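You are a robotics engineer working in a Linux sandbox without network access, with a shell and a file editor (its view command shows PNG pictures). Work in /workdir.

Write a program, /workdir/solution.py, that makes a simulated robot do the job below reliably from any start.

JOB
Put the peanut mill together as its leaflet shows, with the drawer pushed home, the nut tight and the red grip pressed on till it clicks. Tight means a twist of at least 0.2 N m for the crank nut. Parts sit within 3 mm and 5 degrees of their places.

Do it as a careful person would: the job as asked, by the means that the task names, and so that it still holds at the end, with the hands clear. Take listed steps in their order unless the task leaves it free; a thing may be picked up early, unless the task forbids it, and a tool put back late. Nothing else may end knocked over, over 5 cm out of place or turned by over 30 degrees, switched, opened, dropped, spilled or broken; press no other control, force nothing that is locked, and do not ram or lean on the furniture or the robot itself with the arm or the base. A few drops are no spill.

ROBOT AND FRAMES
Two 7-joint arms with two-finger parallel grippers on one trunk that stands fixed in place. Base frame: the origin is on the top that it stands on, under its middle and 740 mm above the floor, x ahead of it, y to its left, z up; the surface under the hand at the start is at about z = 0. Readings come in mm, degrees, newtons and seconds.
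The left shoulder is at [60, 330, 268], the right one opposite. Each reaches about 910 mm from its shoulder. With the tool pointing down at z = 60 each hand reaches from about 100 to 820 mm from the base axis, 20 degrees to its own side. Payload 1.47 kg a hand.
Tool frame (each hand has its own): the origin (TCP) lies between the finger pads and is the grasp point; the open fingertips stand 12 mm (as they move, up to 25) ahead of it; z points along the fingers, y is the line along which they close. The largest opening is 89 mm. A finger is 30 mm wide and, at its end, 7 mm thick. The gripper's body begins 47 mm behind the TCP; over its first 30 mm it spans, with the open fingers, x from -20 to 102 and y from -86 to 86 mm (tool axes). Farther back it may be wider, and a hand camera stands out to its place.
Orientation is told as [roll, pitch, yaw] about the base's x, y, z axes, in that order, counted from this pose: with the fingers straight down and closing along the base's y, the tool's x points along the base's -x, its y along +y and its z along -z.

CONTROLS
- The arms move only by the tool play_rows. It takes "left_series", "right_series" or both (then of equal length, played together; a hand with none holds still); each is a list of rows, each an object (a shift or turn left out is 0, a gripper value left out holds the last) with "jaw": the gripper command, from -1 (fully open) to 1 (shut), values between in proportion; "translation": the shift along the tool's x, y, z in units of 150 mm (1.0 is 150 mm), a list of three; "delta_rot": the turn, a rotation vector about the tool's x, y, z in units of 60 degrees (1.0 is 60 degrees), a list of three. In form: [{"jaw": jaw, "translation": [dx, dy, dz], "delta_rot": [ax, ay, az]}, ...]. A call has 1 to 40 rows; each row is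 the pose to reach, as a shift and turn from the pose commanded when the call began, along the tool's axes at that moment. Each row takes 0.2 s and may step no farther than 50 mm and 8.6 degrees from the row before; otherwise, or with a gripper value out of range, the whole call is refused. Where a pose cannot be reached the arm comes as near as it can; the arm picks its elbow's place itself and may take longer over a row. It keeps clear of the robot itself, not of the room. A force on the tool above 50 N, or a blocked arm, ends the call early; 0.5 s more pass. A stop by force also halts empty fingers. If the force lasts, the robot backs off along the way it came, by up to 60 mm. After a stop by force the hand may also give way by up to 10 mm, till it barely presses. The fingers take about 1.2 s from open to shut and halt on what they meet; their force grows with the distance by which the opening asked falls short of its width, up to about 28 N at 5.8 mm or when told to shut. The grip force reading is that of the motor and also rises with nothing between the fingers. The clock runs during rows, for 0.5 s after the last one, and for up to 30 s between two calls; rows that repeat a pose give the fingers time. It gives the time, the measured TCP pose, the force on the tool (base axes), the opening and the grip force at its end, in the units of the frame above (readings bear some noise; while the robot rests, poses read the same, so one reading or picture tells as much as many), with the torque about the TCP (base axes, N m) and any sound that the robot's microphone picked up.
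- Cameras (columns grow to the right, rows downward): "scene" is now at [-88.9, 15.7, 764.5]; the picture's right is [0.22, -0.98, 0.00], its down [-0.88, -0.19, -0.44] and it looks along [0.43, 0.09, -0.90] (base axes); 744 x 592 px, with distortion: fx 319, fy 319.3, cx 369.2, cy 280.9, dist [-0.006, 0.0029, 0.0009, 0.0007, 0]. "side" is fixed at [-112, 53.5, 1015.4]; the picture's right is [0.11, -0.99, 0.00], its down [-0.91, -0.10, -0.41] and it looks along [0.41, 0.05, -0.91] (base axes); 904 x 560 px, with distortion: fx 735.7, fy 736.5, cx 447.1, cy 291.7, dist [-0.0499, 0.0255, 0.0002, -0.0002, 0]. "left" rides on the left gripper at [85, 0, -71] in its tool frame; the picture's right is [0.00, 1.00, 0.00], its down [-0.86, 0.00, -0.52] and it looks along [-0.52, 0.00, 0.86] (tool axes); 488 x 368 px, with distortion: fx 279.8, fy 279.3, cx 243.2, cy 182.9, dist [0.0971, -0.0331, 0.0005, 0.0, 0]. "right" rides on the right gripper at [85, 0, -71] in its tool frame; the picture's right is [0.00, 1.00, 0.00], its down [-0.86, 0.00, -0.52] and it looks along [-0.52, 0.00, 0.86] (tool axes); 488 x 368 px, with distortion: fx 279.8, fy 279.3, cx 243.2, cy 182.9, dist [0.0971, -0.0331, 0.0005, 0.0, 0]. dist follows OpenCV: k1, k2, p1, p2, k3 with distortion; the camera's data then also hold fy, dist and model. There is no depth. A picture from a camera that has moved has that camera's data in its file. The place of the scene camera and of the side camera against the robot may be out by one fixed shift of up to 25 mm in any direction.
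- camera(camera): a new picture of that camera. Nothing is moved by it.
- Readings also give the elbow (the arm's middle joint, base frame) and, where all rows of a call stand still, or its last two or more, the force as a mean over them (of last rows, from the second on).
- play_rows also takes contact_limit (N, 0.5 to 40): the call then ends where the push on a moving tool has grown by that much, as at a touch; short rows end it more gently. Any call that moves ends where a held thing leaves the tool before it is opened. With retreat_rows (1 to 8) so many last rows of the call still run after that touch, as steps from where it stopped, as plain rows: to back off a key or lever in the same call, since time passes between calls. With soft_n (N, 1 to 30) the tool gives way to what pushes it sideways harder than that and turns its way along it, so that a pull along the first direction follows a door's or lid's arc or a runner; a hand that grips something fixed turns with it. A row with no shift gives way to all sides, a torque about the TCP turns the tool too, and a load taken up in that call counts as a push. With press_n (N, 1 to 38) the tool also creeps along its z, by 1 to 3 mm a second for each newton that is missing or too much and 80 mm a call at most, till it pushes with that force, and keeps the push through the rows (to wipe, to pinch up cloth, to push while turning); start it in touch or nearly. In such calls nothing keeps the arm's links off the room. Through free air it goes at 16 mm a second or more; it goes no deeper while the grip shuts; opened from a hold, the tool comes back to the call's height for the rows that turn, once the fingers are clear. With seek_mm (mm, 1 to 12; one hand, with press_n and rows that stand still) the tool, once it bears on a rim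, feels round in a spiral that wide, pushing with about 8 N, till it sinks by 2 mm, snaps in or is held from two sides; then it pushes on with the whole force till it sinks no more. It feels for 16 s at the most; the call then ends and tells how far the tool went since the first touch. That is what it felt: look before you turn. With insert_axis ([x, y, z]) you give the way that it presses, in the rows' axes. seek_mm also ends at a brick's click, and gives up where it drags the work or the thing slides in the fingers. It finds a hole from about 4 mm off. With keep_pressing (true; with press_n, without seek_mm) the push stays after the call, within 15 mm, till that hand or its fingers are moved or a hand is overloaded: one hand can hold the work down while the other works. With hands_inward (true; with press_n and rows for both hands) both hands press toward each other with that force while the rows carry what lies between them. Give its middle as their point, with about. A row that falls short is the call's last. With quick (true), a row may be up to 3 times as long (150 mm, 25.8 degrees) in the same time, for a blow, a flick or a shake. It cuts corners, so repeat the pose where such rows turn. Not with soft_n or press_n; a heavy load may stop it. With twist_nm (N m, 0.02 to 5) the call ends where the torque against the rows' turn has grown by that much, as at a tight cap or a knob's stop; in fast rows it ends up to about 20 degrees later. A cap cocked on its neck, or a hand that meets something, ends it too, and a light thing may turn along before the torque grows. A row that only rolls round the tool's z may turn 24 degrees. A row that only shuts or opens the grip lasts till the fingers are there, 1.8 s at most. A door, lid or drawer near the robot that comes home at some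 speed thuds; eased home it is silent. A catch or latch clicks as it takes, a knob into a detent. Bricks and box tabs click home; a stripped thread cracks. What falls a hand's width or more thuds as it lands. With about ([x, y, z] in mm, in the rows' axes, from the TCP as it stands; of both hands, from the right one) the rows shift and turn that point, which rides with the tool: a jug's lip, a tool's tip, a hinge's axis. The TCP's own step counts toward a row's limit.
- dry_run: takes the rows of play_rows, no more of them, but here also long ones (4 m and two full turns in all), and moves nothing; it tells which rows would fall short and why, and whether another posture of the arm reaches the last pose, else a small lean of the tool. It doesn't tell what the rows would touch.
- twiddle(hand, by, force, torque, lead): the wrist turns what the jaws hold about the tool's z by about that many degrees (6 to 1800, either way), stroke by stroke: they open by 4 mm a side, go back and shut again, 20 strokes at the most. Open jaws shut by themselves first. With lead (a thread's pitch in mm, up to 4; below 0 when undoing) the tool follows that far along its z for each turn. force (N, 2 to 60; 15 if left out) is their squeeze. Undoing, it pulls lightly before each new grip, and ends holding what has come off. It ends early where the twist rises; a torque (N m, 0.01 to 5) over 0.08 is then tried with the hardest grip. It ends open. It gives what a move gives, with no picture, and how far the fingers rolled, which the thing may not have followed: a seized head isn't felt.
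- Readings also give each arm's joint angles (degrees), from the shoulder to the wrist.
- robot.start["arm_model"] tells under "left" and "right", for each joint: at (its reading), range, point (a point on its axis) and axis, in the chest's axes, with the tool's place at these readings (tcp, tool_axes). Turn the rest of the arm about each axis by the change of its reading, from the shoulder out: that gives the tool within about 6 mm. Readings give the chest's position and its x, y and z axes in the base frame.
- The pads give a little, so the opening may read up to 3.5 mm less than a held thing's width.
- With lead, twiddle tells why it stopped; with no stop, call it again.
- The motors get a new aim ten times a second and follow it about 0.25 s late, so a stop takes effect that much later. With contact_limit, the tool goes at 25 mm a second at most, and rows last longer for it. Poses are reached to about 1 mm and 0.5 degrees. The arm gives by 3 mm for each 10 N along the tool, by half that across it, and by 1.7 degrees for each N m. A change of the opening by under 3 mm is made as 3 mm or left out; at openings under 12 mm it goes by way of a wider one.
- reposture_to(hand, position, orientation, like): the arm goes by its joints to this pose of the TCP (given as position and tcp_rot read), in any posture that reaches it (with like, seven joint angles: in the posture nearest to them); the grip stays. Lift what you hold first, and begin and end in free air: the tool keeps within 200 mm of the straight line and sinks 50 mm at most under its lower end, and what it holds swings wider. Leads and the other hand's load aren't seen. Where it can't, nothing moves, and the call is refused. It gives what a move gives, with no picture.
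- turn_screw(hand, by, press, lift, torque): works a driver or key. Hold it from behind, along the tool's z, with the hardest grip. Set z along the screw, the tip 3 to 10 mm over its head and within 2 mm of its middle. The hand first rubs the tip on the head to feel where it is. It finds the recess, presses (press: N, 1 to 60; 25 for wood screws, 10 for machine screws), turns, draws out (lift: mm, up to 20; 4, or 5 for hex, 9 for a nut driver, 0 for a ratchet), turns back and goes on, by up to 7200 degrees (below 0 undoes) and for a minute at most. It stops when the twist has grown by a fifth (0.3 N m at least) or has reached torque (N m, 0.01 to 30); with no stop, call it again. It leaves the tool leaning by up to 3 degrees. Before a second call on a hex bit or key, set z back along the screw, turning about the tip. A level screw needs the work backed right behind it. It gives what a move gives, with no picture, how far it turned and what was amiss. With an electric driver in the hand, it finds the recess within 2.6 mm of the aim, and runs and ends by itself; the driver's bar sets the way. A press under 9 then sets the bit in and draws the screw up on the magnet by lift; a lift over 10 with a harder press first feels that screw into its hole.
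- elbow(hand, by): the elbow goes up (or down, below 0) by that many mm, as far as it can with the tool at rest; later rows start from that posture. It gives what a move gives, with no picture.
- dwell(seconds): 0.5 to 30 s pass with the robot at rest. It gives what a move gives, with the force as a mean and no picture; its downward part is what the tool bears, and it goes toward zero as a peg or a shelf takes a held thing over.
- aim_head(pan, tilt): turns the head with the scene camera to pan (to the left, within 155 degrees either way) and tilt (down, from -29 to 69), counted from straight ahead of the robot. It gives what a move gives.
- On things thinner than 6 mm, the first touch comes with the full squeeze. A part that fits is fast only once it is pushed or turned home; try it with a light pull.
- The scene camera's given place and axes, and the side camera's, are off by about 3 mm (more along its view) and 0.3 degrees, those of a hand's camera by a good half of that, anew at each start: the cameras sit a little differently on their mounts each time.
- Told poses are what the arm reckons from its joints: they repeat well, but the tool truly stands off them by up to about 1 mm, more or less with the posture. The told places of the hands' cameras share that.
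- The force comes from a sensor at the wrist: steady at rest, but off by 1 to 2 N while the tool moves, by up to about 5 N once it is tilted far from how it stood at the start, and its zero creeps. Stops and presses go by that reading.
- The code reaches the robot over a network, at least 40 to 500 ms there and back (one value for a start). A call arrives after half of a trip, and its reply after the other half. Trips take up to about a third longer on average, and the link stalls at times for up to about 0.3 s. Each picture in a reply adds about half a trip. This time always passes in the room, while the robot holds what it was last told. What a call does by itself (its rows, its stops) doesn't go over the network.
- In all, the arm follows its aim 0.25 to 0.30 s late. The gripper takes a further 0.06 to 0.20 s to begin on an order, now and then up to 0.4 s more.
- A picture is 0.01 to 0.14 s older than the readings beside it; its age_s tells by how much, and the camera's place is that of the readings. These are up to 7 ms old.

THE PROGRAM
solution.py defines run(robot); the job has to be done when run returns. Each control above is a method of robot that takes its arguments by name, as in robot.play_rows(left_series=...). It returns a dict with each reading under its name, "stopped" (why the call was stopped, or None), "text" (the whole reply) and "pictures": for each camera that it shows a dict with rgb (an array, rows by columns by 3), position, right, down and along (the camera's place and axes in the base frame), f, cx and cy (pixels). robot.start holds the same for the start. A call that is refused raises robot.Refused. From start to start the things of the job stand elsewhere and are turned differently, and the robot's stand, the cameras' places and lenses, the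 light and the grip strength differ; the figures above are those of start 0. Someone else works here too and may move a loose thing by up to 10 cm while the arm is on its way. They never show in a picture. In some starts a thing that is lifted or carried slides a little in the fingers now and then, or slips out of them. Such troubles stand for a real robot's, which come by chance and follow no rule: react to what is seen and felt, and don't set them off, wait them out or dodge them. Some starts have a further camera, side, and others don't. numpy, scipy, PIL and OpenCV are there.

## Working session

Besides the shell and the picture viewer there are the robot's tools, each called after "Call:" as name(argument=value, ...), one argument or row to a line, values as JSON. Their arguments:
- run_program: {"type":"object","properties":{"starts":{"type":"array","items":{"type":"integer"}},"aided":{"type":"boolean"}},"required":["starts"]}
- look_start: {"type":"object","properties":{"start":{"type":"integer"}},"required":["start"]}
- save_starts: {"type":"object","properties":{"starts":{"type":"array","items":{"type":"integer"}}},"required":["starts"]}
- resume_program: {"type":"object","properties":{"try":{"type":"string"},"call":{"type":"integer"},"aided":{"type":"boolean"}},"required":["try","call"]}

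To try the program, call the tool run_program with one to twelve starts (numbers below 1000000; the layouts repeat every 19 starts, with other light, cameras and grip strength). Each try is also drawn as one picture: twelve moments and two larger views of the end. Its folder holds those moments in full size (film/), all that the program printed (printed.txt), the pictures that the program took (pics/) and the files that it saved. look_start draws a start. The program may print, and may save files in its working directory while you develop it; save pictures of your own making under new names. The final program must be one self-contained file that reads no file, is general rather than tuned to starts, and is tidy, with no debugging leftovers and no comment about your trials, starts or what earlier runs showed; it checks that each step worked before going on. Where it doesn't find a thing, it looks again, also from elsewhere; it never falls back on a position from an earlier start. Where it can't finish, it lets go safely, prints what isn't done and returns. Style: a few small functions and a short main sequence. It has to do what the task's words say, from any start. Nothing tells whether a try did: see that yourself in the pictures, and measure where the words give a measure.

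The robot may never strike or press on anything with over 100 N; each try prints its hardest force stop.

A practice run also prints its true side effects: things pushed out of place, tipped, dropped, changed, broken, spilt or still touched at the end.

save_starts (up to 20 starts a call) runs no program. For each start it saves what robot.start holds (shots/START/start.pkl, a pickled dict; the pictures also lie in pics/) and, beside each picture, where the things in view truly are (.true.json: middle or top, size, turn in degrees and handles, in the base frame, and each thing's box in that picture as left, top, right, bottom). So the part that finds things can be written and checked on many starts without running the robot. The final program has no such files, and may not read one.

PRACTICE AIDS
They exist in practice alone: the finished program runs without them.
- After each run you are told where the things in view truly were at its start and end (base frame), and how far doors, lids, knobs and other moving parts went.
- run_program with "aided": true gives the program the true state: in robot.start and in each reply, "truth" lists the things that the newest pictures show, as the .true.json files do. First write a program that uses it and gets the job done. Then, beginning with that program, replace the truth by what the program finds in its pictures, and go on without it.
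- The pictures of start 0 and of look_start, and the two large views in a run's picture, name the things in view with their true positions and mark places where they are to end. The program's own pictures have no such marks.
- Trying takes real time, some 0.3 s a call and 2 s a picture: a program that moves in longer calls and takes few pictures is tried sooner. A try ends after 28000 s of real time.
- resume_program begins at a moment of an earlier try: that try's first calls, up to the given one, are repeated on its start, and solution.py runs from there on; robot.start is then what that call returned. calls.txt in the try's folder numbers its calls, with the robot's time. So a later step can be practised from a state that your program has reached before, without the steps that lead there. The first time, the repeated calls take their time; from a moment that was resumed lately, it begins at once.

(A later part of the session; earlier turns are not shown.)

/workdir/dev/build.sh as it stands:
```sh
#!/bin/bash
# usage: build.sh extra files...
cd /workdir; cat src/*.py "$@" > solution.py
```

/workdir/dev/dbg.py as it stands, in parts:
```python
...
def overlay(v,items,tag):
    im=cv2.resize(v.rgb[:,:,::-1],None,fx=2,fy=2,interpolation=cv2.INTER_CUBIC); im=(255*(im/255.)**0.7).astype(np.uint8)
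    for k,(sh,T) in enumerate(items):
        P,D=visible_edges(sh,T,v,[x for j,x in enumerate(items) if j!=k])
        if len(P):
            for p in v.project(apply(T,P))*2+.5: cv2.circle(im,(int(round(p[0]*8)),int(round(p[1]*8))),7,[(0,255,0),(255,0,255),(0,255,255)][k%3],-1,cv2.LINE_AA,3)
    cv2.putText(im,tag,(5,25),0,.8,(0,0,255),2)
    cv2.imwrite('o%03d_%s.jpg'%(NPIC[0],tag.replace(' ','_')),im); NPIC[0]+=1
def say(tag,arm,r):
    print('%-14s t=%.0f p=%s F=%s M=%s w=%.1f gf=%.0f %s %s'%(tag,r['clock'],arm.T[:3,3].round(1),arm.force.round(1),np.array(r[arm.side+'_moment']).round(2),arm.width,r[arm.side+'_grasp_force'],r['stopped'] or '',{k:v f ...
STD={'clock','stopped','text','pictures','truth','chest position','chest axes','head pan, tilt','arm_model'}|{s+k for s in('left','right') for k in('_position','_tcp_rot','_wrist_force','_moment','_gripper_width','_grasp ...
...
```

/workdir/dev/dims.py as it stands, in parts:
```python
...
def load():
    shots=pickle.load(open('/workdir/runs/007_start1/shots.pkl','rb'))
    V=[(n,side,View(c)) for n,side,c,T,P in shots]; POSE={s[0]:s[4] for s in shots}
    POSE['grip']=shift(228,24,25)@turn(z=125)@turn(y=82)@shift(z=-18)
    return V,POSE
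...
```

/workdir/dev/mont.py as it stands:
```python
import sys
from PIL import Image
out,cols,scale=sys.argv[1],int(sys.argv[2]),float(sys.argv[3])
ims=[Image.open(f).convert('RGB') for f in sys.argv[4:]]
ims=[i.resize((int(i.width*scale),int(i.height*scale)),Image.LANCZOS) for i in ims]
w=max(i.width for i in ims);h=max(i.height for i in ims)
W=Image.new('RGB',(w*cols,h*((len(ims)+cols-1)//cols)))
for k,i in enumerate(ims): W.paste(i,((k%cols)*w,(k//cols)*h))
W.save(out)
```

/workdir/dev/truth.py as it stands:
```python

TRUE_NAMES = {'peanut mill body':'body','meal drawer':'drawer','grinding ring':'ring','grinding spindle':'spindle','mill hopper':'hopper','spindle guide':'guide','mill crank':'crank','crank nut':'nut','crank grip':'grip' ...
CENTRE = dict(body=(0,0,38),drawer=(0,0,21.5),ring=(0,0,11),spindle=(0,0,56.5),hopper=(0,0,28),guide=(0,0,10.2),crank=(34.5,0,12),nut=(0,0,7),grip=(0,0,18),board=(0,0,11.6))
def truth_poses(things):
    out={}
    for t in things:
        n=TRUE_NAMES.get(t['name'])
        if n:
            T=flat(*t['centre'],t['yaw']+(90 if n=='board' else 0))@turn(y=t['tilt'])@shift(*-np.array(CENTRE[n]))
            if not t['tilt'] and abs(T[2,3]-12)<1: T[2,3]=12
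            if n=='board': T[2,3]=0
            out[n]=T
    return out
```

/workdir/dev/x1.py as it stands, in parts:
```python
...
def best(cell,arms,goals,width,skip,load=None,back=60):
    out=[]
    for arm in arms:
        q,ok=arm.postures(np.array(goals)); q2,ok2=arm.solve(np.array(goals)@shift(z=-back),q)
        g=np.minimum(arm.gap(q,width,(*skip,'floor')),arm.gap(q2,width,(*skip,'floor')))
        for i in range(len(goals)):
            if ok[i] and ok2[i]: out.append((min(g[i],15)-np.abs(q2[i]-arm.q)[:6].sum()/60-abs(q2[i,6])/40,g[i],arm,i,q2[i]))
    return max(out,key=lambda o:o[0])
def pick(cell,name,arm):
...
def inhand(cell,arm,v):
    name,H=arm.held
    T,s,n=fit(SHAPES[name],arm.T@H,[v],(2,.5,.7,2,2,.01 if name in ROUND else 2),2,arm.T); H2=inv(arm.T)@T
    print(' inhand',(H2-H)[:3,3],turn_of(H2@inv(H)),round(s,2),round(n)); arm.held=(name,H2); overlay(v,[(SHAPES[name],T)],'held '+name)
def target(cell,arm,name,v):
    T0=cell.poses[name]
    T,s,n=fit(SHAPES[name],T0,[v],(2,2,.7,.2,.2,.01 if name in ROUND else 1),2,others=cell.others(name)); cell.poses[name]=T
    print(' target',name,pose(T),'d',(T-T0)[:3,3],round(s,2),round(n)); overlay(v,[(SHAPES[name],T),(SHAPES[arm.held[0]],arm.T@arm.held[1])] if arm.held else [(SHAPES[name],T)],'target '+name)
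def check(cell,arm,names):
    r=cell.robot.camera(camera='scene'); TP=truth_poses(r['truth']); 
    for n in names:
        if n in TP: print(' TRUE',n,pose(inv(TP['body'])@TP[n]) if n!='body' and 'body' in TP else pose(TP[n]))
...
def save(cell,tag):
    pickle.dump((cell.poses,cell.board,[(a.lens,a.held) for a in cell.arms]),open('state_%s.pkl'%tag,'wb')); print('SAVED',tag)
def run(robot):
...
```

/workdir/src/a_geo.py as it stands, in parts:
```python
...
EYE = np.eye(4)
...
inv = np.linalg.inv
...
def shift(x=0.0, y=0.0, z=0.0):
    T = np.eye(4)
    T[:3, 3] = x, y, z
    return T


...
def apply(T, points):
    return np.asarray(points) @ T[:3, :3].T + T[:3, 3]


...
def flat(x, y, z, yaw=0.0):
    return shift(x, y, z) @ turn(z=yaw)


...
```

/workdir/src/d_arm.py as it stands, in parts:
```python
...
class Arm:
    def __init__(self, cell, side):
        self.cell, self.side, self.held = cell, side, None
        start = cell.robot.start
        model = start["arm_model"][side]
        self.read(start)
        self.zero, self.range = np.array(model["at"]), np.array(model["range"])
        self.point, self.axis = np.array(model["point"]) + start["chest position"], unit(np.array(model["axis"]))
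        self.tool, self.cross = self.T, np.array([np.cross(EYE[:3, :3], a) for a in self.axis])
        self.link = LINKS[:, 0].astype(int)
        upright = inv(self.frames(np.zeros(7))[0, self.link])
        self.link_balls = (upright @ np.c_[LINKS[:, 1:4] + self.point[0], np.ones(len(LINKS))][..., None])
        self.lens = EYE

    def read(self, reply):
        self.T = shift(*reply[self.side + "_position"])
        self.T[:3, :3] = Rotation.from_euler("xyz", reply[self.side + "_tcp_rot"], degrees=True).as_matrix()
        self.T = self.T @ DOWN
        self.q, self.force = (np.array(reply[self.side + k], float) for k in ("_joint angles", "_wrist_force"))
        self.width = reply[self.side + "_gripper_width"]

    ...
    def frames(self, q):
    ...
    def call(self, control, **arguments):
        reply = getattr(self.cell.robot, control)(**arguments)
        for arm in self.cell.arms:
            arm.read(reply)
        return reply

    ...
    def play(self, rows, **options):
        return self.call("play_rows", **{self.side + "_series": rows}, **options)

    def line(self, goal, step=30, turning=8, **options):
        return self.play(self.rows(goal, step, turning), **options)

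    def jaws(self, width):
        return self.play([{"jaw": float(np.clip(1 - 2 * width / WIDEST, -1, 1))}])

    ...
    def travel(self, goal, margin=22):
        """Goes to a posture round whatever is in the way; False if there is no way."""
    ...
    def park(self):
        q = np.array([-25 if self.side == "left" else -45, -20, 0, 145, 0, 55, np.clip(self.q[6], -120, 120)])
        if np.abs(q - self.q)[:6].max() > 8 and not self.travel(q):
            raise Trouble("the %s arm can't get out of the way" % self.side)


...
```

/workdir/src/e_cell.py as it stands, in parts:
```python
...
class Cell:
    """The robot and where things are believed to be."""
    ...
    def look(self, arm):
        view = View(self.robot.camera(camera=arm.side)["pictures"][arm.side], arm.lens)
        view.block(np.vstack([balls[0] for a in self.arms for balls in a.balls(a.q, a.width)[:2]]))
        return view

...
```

View /workdir/runs/010_start9/film.png

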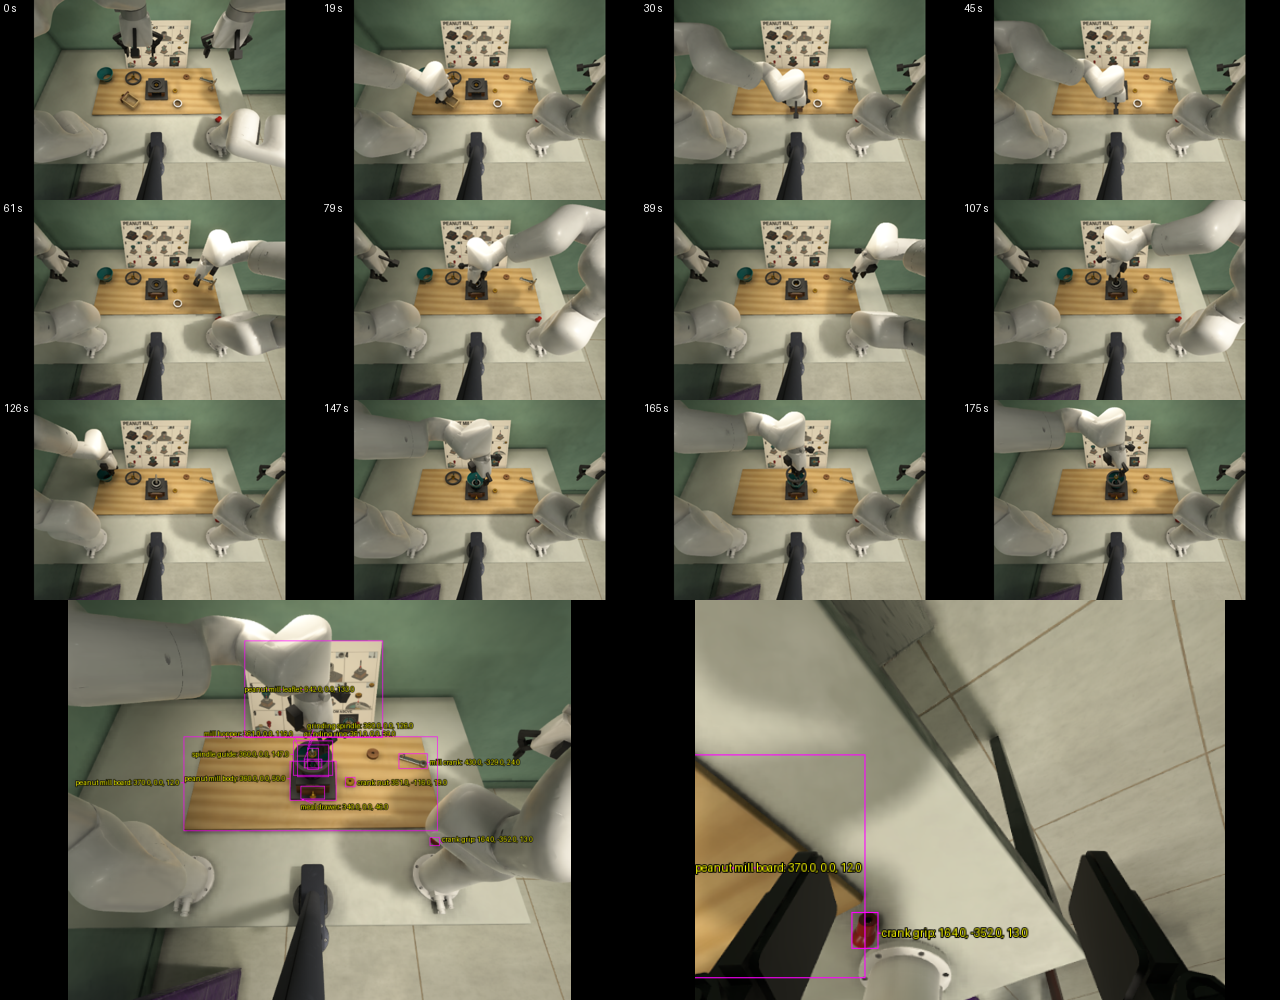

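```bash
cd /workdir/runs/010_start9 && python ../../dev/mont.py ../../v/m.png 2 1 o005*.jpg o008*.jpg o021*.jpg o035*.jpg; tail -3 calls.txt
```

```text
114 174.2 s play_rows
115 174.3 s camera
116 174.7 s camera
```

View /workdir/v/m.png

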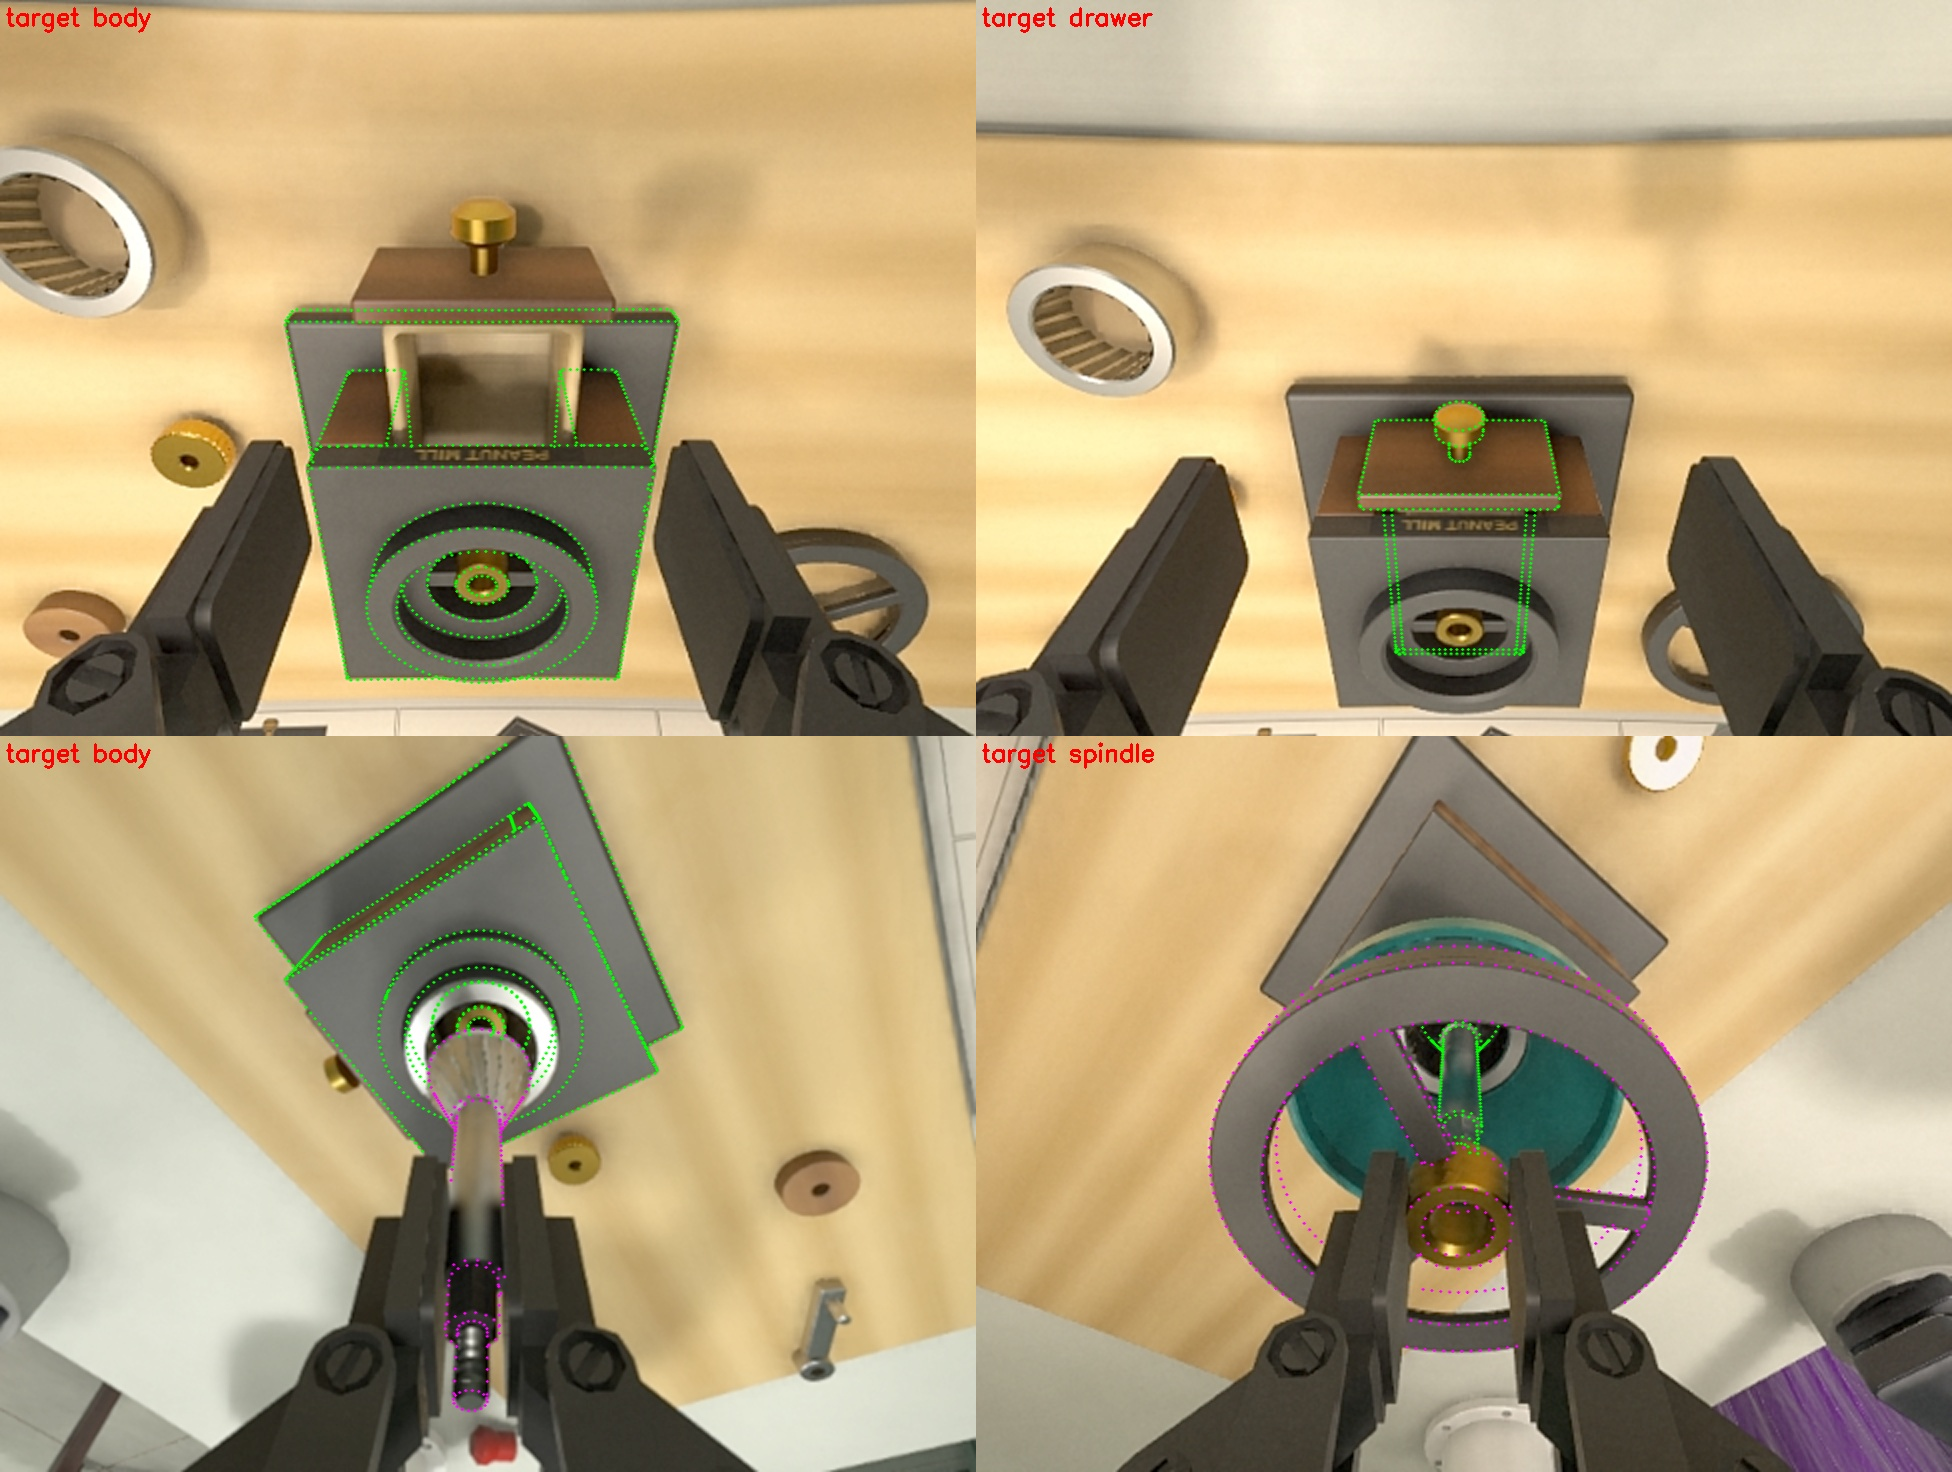

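```bash
cd /workdir && python - <<'E'
s=open('dev/dbg.py').read()
s=s.replace("r['stopped'] or '',{k:v for k,v in r.items() if k not in STD and v}or''))","(r['stopped'] or '')[:70],{k:v for k,v in r.items() if k not in STD and v and 'mean force' not in k and 'joints allow' not in k and 'stopped in' not in k}or''))")
s+='''
def restore(robot,path):
    cell=Cell(robot); cell.poses,cell.board,st=pickle.load(open(path,'rb'))
    for a,(l,h) in zip(cell.arms,st): a.lens,a.held=l,h
    return cell
'''
open('dev/dbg.py','w').write(s)
s=open('dev/x1.py').read()
s=s.replace("pickle.dump((cell.poses,cell.board,[(a.lens,a.held) for a in cell.arms]),open('state_%s.pkl'%tag,'wb')); print('SAVED',tag)","cell.arms[0].call('dwell',seconds=.5); pickle.dump((cell.poses,cell.board,[(a.lens,a.held) for a in cell.arms]),open('state_%s.pkl'%tag,'wb')); print('SAVED',tag)")
open('dev/x1.py','w').write(s)
E
cat > dev/x2.py <<'E'

def run(robot):
    cell=restore(robot,'/workdir/runs/010_start9/state_guide.pkl'); L,R=cell.arms; arm=R
    L.park(); pick(cell,'crank',R)
    B=cell.poses['body']
    def at(h,yaw):
        p=apply(cell.poses['spindle'],(0,0,100)); return flat(p[0],p[1],B[2,3]+h,yaw)@inv(arm.held[1])
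    yaws=list(range(25,385,60))
    _,g,_,i,q=best(cell,[arm],[at(160,y) for y in yaws],30,('spindle',),back=40); yaw=yaws[i]; print('yaw',yaw)
    assert arm.travel(q)
    v=cell.look(arm); inhand(cell,arm,v); target(cell,arm,'spindle',v)
    arm.line(at(176,yaw),10); v=cell.look(arm); inhand(cell,arm,v); target(cell,arm,'spindle',v); save(cell,'hover')
    h=lambda:(arm.T@arm.held[1])[2,3]-B[2,3]
    say('down',arm,arm.line(at(142,yaw),3,contact_limit=3)); print(h()); check(cell,arm,['spindle','crank','guide'])
    for k in range(7):
        r=arm.play([{'delta_rot':[0,0,2*j/60]} for j in range(1,6)],press_n=2); say('turn',arm,r); print(h()); check(cell,arm,['spindle','crank'])
        if h()<152: break
    say('down',arm,arm.line(shift(z=-12)@arm.T,3,contact_limit=5)); print(h())
    cell.poses['crank']=arm.T@arm.held[1]; say('open',arm,arm.jaws(arm.width+16)); arm.held=None
    arm.line(shift(z=55)@arm.T,15); arm.jaws(90); v=cell.look(arm); target(cell,arm,'crank',v); check(cell,arm,['body','crank','spindle','guide']); save(cell,'crank')
E
dev/build.sh dev/truth.py dev/dbg.py dev/x1.py dev/x2.py
```

```text
(no output)
```

Call:
resume_program(
  try="010_start9",
  call=114,
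  aided=true,
)

```text
start 9: the program crashed; ended at 176 s after 1 calls; force stops 1, the hardest at 71 N; side effects: mill spindle is still touched; picture: runs/011_start9/film.png
truly, at the start (base frame, mm): peanut mill body middle [360.0, 0.0, 50.0], turned -90.0 degrees; meal drawer middle [283.0, 163.0, 34.0], turned 144.0 degrees; grinding ring middle [259.0, -125.0, 23.0], turned 10.0 degrees; grinding spindle middle [367.0, -344.0, 69.0], turned 72.0 degrees; mill hopper middle [459.0, 330.0, 40.0], turned -153.0 degrees; spindle guide middle [455.0, 155.0, 22.0], turned -90.0 degrees; mill crank middle [430.0, -329.0, 24.0], turned 67.0 degrees; crank nut middle [351.0, -116.0, 19.0], turned 87.0 degrees; crank grip middle [164.0, -352.0, 13.0], turned 73.0 degrees; roast peanut dish middle [452.0, -309.0, 649.0], turned -90.0 degrees; new year tray board middle [560.0, -153.0, 626.0], turned -90.0 degrees; peanut mill board middle [370.0, 0.0, 12.0], turned -90.0 degrees; peanut mill leaflet middle [642.0, 0.0, 133.0], turned -90.0 degrees
truly, at the end (base frame, mm): peanut mill body middle [360.0, 0.0, 50.0], turned -90.0 degrees; meal drawer middle [340.0, 0.0, 46.0], turned -90.0 degrees; grinding ring middle [360.0, 1.0, 89.0], turned 30.0 degrees; grinding spindle middle [362.0, 3.0, 126.0], turned 129.0 degrees; mill hopper middle [361.0, 2.0, 117.0], turned 152.0 degrees; spindle guide middle [363.0, 3.0, 148.0], turned -118.0 degrees; mill crank middle [430.0, -329.0, 24.0], turned 67.0 degrees; crank nut middle [351.0, -116.0, 19.0], turned 87.0 degrees; crank grip middle [164.0, -352.0, 13.0], turned 73.0 degrees; peanut mill board middle [370.0, 0.0, 12.0], turned -90.0 degrees; peanut mill leaflet middle [642.0, 0.0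, 133.0], turned -90.0 degrees
Traceback (most recent call last):
  File "solution.py", line 772, in run
    L.park(); pick(cell,'crank',R)
    ~~~~~~^^
  File "solution.py", line 597, in park
    if np.abs(q - self.q)[:6].max() > 8 and not self.travel(q):
                                                ~~~~~~~~~~~^^^
  File "solution.py", line 588, in travel
    self.reposture(a + (b - a) * k / n)
    ~~~~~~~~~~~~~~^^^^^^^^^^^^^^^^^^^^^
  File "solution.py", line 578, in reposture
    raise Trouble("the arm met something on its way")
<run_path>.Trouble: the arm met something on its way
```

```bash
cd /workdir && python - <<'E'
s=open('src/d_arm.py').read()
s=s.replace('''        self.tool, self.cross = self.T, np.array([np.cross(EYE[:3, :3], a) for a in self.axis])
''','''        self.cross = np.array([np.cross(EYE[:3, :3], a) for a in self.axis])
        self.tool = inv(self.frames(self.q)[0, 6]) @ self.T
''')
open('src/d_arm.py','w').write(s)
s=open('dev/x2.py').read()
s=s.replace("    L.park();","    print('model at',L.zero,'now',L.q)\n    L.park();")
open('dev/x2.py','w').write(s)
E
dev/build.sh dev/truth.py dev/dbg.py dev/x1.py dev/x2.py
cat > dev/p.sh <<'E'
#!/bin/bash
d=$(ls -dt /workdir/runs/*/ | head -1); echo $d; cut -c1-${1:-250} $d/printed.txt
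E
chmod +x dev/p.sh
```

```text
(no output)
```

Call:
resume_program(
  try="010_start9",
  call=114,
  aided=true,
)

```text
start 9: the program ran to its end; ended at 220 s after 38 calls; force stops 0; side effects: none; picture: runs/012_start9/film.png
truly, at the start (base frame, mm): peanut mill body middle [360.0, 0.0, 50.0], turned -90.0 degrees; meal drawer middle [283.0, 163.0, 34.0], turned 144.0 degrees; grinding ring middle [259.0, -125.0, 23.0], turned 10.0 degrees; grinding spindle middle [367.0, -344.0, 69.0], turned 72.0 degrees; mill hopper middle [459.0, 330.0, 40.0], turned -153.0 degrees; spindle guide middle [455.0, 155.0, 22.0], turned -90.0 degrees; mill crank middle [430.0, -329.0, 24.0], turned 67.0 degrees; crank nut middle [351.0, -116.0, 19.0], turned 87.0 degrees; crank grip middle [164.0, -352.0, 13.0], turned 73.0 degrees; roast peanut dish middle [452.0, -309.0, 649.0], turned -90.0 degrees; new year tray board middle [560.0, -153.0, 626.0], turned -90.0 degrees; peanut mill board middle [370.0, 0.0, 12.0], turned -90.0 degrees; peanut mill leaflet middle [642.0, 0.0, 133.0], turned -90.0 degrees
truly, at the end (base frame, mm): peanut mill body middle [360.0, 0.0, 50.0], turned -90.0 degrees; meal drawer middle [340.0, 0.0, 46.0], turned -90.0 degrees; grinding ring middle [361.0, 0.0, 89.0], turned 30.0 degrees; grinding spindle middle [361.0, -1.0, 126.0], turned 83.0 degrees; mill hopper middle [361.0, 0.0, 116.0], turned 150.0 degrees; spindle guide middle [361.0, -1.0, 147.0], turned -120.0 degrees; mill crank middle [388.0, -21.0, 168.0], turned -37.0 degrees; crank nut middle [351.0, -116.0, 19.0], turned 87.0 degrees; crank grip middle [164.0, -352.0, 13.0], turned 73.0 degrees; peanut mill board middle [370.0, 0.0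, 12.0], turned -90.0 degrees; peanut mill leaflet middle [642.0, 0.0, 133.0], turned -90.0 degrees
SAVED hover
down           t=198 p=[358.7   0.6 196.9] F=[-0.3 -0.2  0.2] M=[-0.03  0.01  0.  ] w=21.1 gf=28 stopped in row 8 (right hand): the force on the tool changed by as muc 
158.84419232630538
 TRUE spindle [ 0.   0.  57.5] tilt 0.0 yaw -150.0
 TRUE crank [ -0.33  -0.45 160.6 ] tilt 1.0 yaw 115.0
 TRUE guide [ -1.    0.  124.8] tilt 0.0 yaw -30.0
turn           t=200 p=[358.8   0.5 196.9] F=[-0.1 -0.5  2.3] M=[-0.05  0.03  0.01] w=21.1 gf=28  
158.83878767166274
 TRUE spindle [ 0.   0.  57.5] tilt 0.0 yaw -150.0
 TRUE crank [ -0.02   0.48 160.6 ] tilt 1.0 yaw 105.0
turn           t=202 p=[358.8   0.2 196.8] F=[-0.1 -0.4  2.3] M=[-0.04  0.03  0.  ] w=21.1 gf=27  
158.73704942212677
 TRUE spindle [ 0.   0.  57.5] tilt 0.0 yaw -150.0
 TRUE crank [  0.02   0.43 159.6 ] tilt 1.0 yaw 95.0
turn           t=204 p=[358.2   0.2 193.6] F=[-0.2  0.  -1.1] M=[-0.02  0.02  0.  ] w=21.1 gf=28  
155.5380503475422
 TRUE spindle [ 0.85  0.49 57.51] tilt 1.0 yaw -150.0
 TRUE crank [ -0.02  -0.57 156.6 ] tilt 1.0 yaw 85.0
turn           t=206 p=[358.4   0.3 192.2] F=[-0.6  0.6  1.8] M=[0.01 0.02 0.01] w=21.1 gf=28  
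154.13796972601557
 TRUE spindle [ 0.9   1.4  57.51] tilt 1.0 yaw -156.0
 TRUE crank [  0.02  -0.52 155.6 ] tilt 1.0 yaw 75.0
turn           t=208 p=[358.1   0.6 191.6] F=[-0.5  0.4  1.6] M=[0.   0.01 0.02] w=21.1 gf=28  
153.53796972601558
 TRUE spindle [ 0.96  1.24 57.51] tilt 1.0 yaw -166.0
 TRUE crank [  0.33  -0.45 154.6 ] tilt 1.0 yaw 65.0
turn           t=210 p=[358.7   0.6 190.2] F=[-0.6  0.4  1.9] M=[0.   0.03 0.02] w=21.1 gf=28  
152.13854577147708
 TRUE spindle [ 0.98  1.07 57.51] tilt 1.0 yaw -176.0
 TRUE crank [  0.09  -0.43 152.6 ] tilt 1.0 yaw 55.0
turn           t=212 p=[357.9   0.2 189. ] F=[-0.3  0.3 -1.1] M=[ 0.   -0.02 -0.01] w=21.1 gf=28  
150.93767592596495
 TRUE spindle [ 1.98 -0.1  57.51] tilt 1.0 yaw 174.0
 TRUE crank [  0.46  -1.54 151.6 ] tilt 1.0 yaw 45.0
down           t=214 p=[358.9   1.  184.9] F=[-0.3  0.3  0.4] M=[0.   0.01 0.  ] w=21.1 gf=28 stopped in row 5 (right hand): the force on the tool changed by as muc 
146.8372640425739
open           t=215 p=[358.5  -0.1 184.7] F=[ 0.1  0.1 -0.4] M=[-0.05  0.02 -0.01] w=37.4 gf=0  
 target crank [360.99   0.15 158.06] tilt 0.7 yaw -46.0 d [ 1.56 -0.87  0.11] 0.22 316
 TRUE body [360.   0.  12.] tilt 0.0 yaw -90.0
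 TRUE crank [ -0.4   -0.4  147.67] tilt 6.0 yaw 53.0
 TRUE spindle [ 1.98  0.88 57.51] tilt 1.0 yaw 173.0
 TRUE guide [  1.    1.  124.8] tilt 0.0 yaw -30.0
SAVED crank
```

```bash
/workdir/dev/p.sh
```

```text
/workdir/runs/012_start9/
model at [  42.63  -19.3     3.44  110.92    1.09   88.31 -134.13] now [ 43.1  -4.2   4.7 121.4   0.2  63.   -4.5]
pick crank right 1 114.2
 refit [ 415.75 -361.42   10.34] tilt 0.1 yaw 67.4 d [-0.77 -0.66 -1.66] 0.56 322
down           t=186 p=[ 415.2 -361.1   37.7] F=[-0.1  0.2  0.1] M=[-0.04 -0.02  0.01] w=48.4 gf=0  
 miss [-0.15  0.65 -0.09]
shut           t=188 p=[ 415.2 -361.1   37.8] F=[-0.1  0.1  0.4] M=[ 0.03 -0.03  0.02] w=21.1 gf=28  
lift           t=190 p=[ 415.6 -361.2   88.2] F=[ 0.   0.3 -0.9] M=[-0.08  0.01  0.  ] w=21.1 gf=28  
 inhand [ 0.78  0.14 -0.14] [0.87 0.13 0.57] 0.56 291
yaw 25
 inhand [-0.57  0.2  -0.35] [-1.09 -1.   -0.17] 0.59 278
 target spindle [359.32   0.24  68.49] tilt 0.2 yaw 120.1 d [0. 0. 0.] 0.0 0
 inhand [ 0.09 -0.49  0.07] [ 0.07 -0.08  0.03] 0.61 277
 target spindle [358.74   1.66  68.47] tilt 0.2 yaw 120.1 d [-0.58  1.43 -0.01] 0.5 7
SAVED hover
down           t=198 p=[358.7   0.6 196.9] F=[-0.3 -0.2  0.2] M=[-0.03  0.01  0.  ] w=21.1 gf=28 stopped in row 8 (right hand): the force on the tool changed by as muc 
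158.84419232630538
 TRUE spindle [ 0.   0.  57.5] tilt 0.0 yaw -150.0
 TRUE crank [ -0.33  -0.45 160.6 ] tilt 1.0 yaw 115.0
 TRUE guide [ -1.    0.  124.8] tilt 0.0 yaw -30.0
turn           t=200 p=[358.8   0.5 196.9] F=[-0.1 -0.5  2.3] M=[-0.05  0.03  0.01] w=21.1 gf=28  
158.83878767166274
 TRUE spindle [ 0.   0.  57.5] tilt 0.0 yaw -150.0
 TRUE crank [ -0.02   0.48 160.6 ] tilt 1.0 yaw 105.0
turn           t=202 p=[358.8   0.2 196.8] F=[-0.1 -0.4  2.3] M=[-0.04  0.03  0.  ] w=21.1 gf=27  
158.73704942212677
 TRUE spindle [ 0.   0.  57.5] tilt 0.0 yaw -150.0
 TRUE crank [  0.02   0.43 159.6 ] tilt 1.0 yaw 95.0
turn           t=204 p=[358.2   0.2 193.6] F=[-0.2  0.  -1.1] M=[-0.02  0.02  0.  ] w=21.1 gf=28  
155.5380503475422
 TRUE spindle [ 0.85  0.49 57.51] tilt 1.0 yaw -150.0
 TRUE crank [ -0.02  -0.57 156.6 ] tilt 1.0 yaw 85.0
turn           t=206 p=[358.4   0.3 192.2] F=[-0.6  0.6  1.8] M=[0.01 0.02 0.01] w=21.1 gf=28  
154.13796972601557
 TRUE spindle [ 0.9   1.4  57.51] tilt 1.0 yaw -156.0
 TRUE crank [  0.02  -0.52 155.6 ] tilt 1.0 yaw 75.0
turn           t=208 p=[358.1   0.6 191.6] F=[-0.5  0.4  1.6] M=[0.   0.01 0.02] w=21.1 gf=28  
153.53796972601558
 TRUE spindle [ 0.96  1.24 57.51] tilt 1.0 yaw -166.0
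 TRUE crank [  0.33  -0.45 154.6 ] tilt 1.0 yaw 65.0
turn           t=210 p=[358.7   0.6 190.2] F=[-0.6  0.4  1.9] M=[0.   0.03 0.02] w=21.1 gf=28  
152.13854577147708
 TRUE spindle [ 0.98  1.07 57.51] tilt 1.0 yaw -176.0
 TRUE crank [  0.09  -0.43 152.6 ] tilt 1.0 yaw 55.0
turn           t=212 p=[357.9   0.2 189. ] F=[-0.3  0.3 -1.1] M=[ 0.   -0.02 -0.01] w=21.1 gf=28  
150.93767592596495
 TRUE spindle [ 1.98 -0.1  57.51] tilt 1.0 yaw 174.0
 TRUE crank [  0.46  -1.54 151.6 ] tilt 1.0 yaw 45.0
down           t=214 p=[358.9   1.  184.9] F=[-0.3  0.3  0.4] M=[0.   0.01 0.  ] w=21.1 gf=28 stopped in row 5 (right hand): the force on the tool changed by as muc 
146.8372640425739
open           t=215 p=[358.5  -0.1 184.7] F=[ 0.1  0.1 -0.4] M=[-0.05  0.02 -0.01] w=37.4 gf=0  
 target crank [360.99   0.15 158.06] tilt 0.7 yaw -46.0 d [ 1.56 -0.87  0.11] 0.22 316
 TRUE body [360.   0.  12.] tilt 0.0 yaw -90.0
 TRUE crank [ -0.4   -0.4  147.67] tilt 6.0 yaw 53.0
 TRUE spindle [ 1.98  0.88 57.51] tilt 1.0 yaw 173.0
 TRUE guide [  1.    1.  124.8] tilt 0.0 yaw -30.0
SAVED crank
```

```bash
cd /workdir && tail -2 runs/012_start9/calls.txt; cat > dev/x2.py <<'E'

def run(robot):
    cell=restore(robot,'/workdir/runs/012_start9/state_crank.pkl'); L,R=cell.arms; arm=R
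    TP=truth_poses(robot.camera(camera='scene')['truth']); B=cell.poses['body']
    cell.poses['crank']=flat(360.5,0,159.7,-37)
    pick(cell,'nut',R)
    def at(h,yaw):
        p=(361.4,-1.2); return flat(p[0],p[1],B[2,3]+h,yaw)@inv(arm.held[1])
    yaws=list(range(0,360,30))
    _,g,_,i,q=best(cell,[arm],[at(165,y) for y in yaws],30,('spindle','crank'),back=40); yaw=yaws[i]; print('yaw',yaw)
    assert arm.travel(q)
    v=cell.look(arm); inhand(cell,arm,v); target(cell,arm,'spindle',v)
    arm.line(at(178,yaw),10); v=cell.look(arm); inhand(cell,arm,v); save(cell,'hover')
    h=lambda:(arm.T@arm.held[1])[2,3]-B[2,3]
    say('down',arm,arm.line(at(155,yaw),2,contact_limit=3)); print(h()); check(cell,arm,['spindle','crank','nut']); save(cell,'touch')
    for k in range(6):
        r=arm.call('twiddle',hand=arm.side,by=360,lead=1,torque=.25); say('twiddle',arm,r); print(h(),r['text'][:400]); check(cell,arm,['spindle','crank','nut'])
    arm.held=None
    arm.line(shift(z=45)@arm.T,15); arm.jaws(90); v=cell.look(arm); overlay(v,[],'end')
E
dev/build.sh dev/truth.py dev/dbg.py dev/x1.py dev/x2.py
```

```text
151 218.4 s camera
152 219.6 s dwell
```

Call:
resume_program(
  try="012_start9",
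  call=152,
  aided=true,
)

```text
start 9: the program ran to its end; ended at 422 s after 34 calls; force stops 0; side effects: none; picture: runs/013_start9/film.png
truly, at the start (base frame, mm): peanut mill body middle [360.0, 0.0, 50.0], turned -90.0 degrees; meal drawer middle [283.0, 163.0, 34.0], turned 144.0 degrees; grinding ring middle [259.0, -125.0, 23.0], turned 10.0 degrees; grinding spindle middle [367.0, -344.0, 69.0], turned 72.0 degrees; mill hopper middle [459.0, 330.0, 40.0], turned -153.0 degrees; spindle guide middle [455.0, 155.0, 22.0], turned -90.0 degrees; mill crank middle [430.0, -329.0, 24.0], turned 67.0 degrees; crank nut middle [351.0, -116.0, 19.0], turned 87.0 degrees; crank grip middle [164.0, -352.0, 13.0], turned 73.0 degrees; roast peanut dish middle [452.0, -309.0, 649.0], turned -90.0 degrees; new year tray board middle [560.0, -153.0, 626.0], turned -90.0 degrees; peanut mill board middle [370.0, 0.0, 12.0], turned -90.0 degrees; peanut mill leaflet middle [642.0, 0.0, 133.0], turned -90.0 degrees
truly, at the end (base frame, mm): peanut mill body middle [360.0, 0.0, 50.0], turned -90.0 degrees; meal drawer middle [340.0, 0.0, 46.0], turned -90.0 degrees; grinding ring middle [361.0, 0.0, 89.0], turned 30.0 degrees; grinding spindle middle [360.0, 0.0, 126.0], turned 6.0 degrees; mill hopper middle [361.0, 1.0, 116.0], turned 150.0 degrees; spindle guide middle [360.0, 0.0, 147.0], turned -122.0 degrees; mill crank middle [347.0, -31.0, 168.0], turned -114.0 degrees; crank nut middle [360.0, 0.0, 184.0], turned 132.0 degrees; crank grip middle [164.0, -352.0, 13.0], turned 73.0 degrees; peanut mill board middle [370.0, 0.0, 12.0], turned -90.0 degrees; peanut mill leaflet middle [642.0, 0.0, 133.0], turned -90.0 degrees
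9, -0.03, -0.01]
left_gripper_width: 88.9
left_grasp_force: 0.1
left_joint angles: [-24.3, -19.8, -0.5, 145.0, -0.2, 54.9, -4.0]
left_elbow: [13.8, 310.1, 561.0]
right_position: [360.8, 1.9, 205.1]
right_tcp_rot: [2.3, -1.1, -
 TRUE spindle [-1.79  1.59 57.51] tilt 1.0 yaw -37.0
 TRUE crank [  0.74   1.9  147.67] tilt 6.0 yaw -157.0
 TRUE nut [ -1.9    0.06 165.  ] tilt 1.0 yaw -149.0
twiddle        t=359 p=[359.7   1.2 204.7] F=[0.2 0.6 0.2] M=[-0.11  0.02 -0.01] w=41.7 gf=0  {'fingers rolled': 360.0, 'strokes': 4}
163.67392846526567 clock: 358.8
left_position: [378.0, 477.3, 180.9]
left_tcp_rot: [0.0, 0.0, -159.3]
left_wrist_force: [-0.4, -0.5, -0.1]
left_mean force: [-0.35, -0.55, -0.06]
left_moment: [0.07, -0.08, 0.0]
left_gripper_width: 88.9
left_grasp_force: 0.1
left_joint angles: [-24.3, -19.8, -0.6, 145.0, -0.2, 54.9, -4.0]
left_elbow: [13.8, 310.1, 561.0]
right_position: [359.7, 1.2, 204.7]
right_tcp_rot: [2.7, -1.1, -
 TRUE spindle [ 0.   1.  57.5] tilt 0.0 yaw 6.0
 TRUE crank [  0.4    2.35 148.05] tilt 5.0 yaw -114.0
 TRUE nut [  0.   0. 165.] tilt 0.0 yaw -148.0
twiddle        t=388 p=[360.2   1.2 203.1] F=[0.1 0.7 0.2] M=[-0.12  0.   -0.02] w=41.3 gf=0  {'fingers rolled': 360.0, 'strokes': 4}
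162.10268956080816 clock: 387.9
left_position: [378.0, 477.3, 180.9]
left_tcp_rot: [0.0, 0.0, -159.3]
left_wrist_force: [-0.3, -0.6, 0.0]
left_mean force: [-0.33, -0.59, 0.0]
left_moment: [0.08, -0.05, -0.01]
left_gripper_width: 88.9
left_grasp_force: 0.1
left_joint angles: [-24.3, -19.8, -0.6, 145.0, -0.2, 54.9, -4.0]
left_elbow: [13.8, 310.1, 561.0]
right_position: [360.2, 1.2, 203.1]
right_tcp_rot: [3.8, -0.8, -1
 TRUE spindle [ 0.   0.  57.5] tilt 0.0 yaw 49.0
 TRUE crank [ -0.53   2.49 148.05] tilt 5.0 yaw -71.0
 TRUE nut [  0.   0. 165.] tilt 0.0 yaw -145.0
twiddle        t=418 p=[359.3   2.  202.2] F=[0.2 0.2 0.4] M=[-0.04  0.02 -0.01] w=42.1 gf=0  {'fingers rolled': 360.0, 'strokes': 4}
161.20581659222407 clock: 418.5
left_position: [378.0, 477.3, 180.8]
left_tcp_rot: [0.0, 0.0, -159.3]
left_wrist_force: [-0.3, -0.6, 0.0]
left_mean force: [-0.26, -0.68, 0.02]
left_moment: [0.09, -0.04, -0.02]
left_gripper_width: 88.9
left_grasp_force: 0.0
left_joint angles: [-24.3, -19.8, -0.6, 145.0, -0.3, 54.9, -4.0]
left_elbow: [13.8, 310.1, 561.0]
right_position: [359.3, 2.0, 202.2]
right_tcp_rot: [3.7, -1.1, -
 TRUE spindle [ 0.   0.  57.5] tilt 0.0 yaw 96.0
 TRUE crank [ -1.49   1.47 147.67] tilt 6.0 yaw -24.0
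 TRUE nut [  0.   0. 165.] tilt 0.0 yaw -138.0
```

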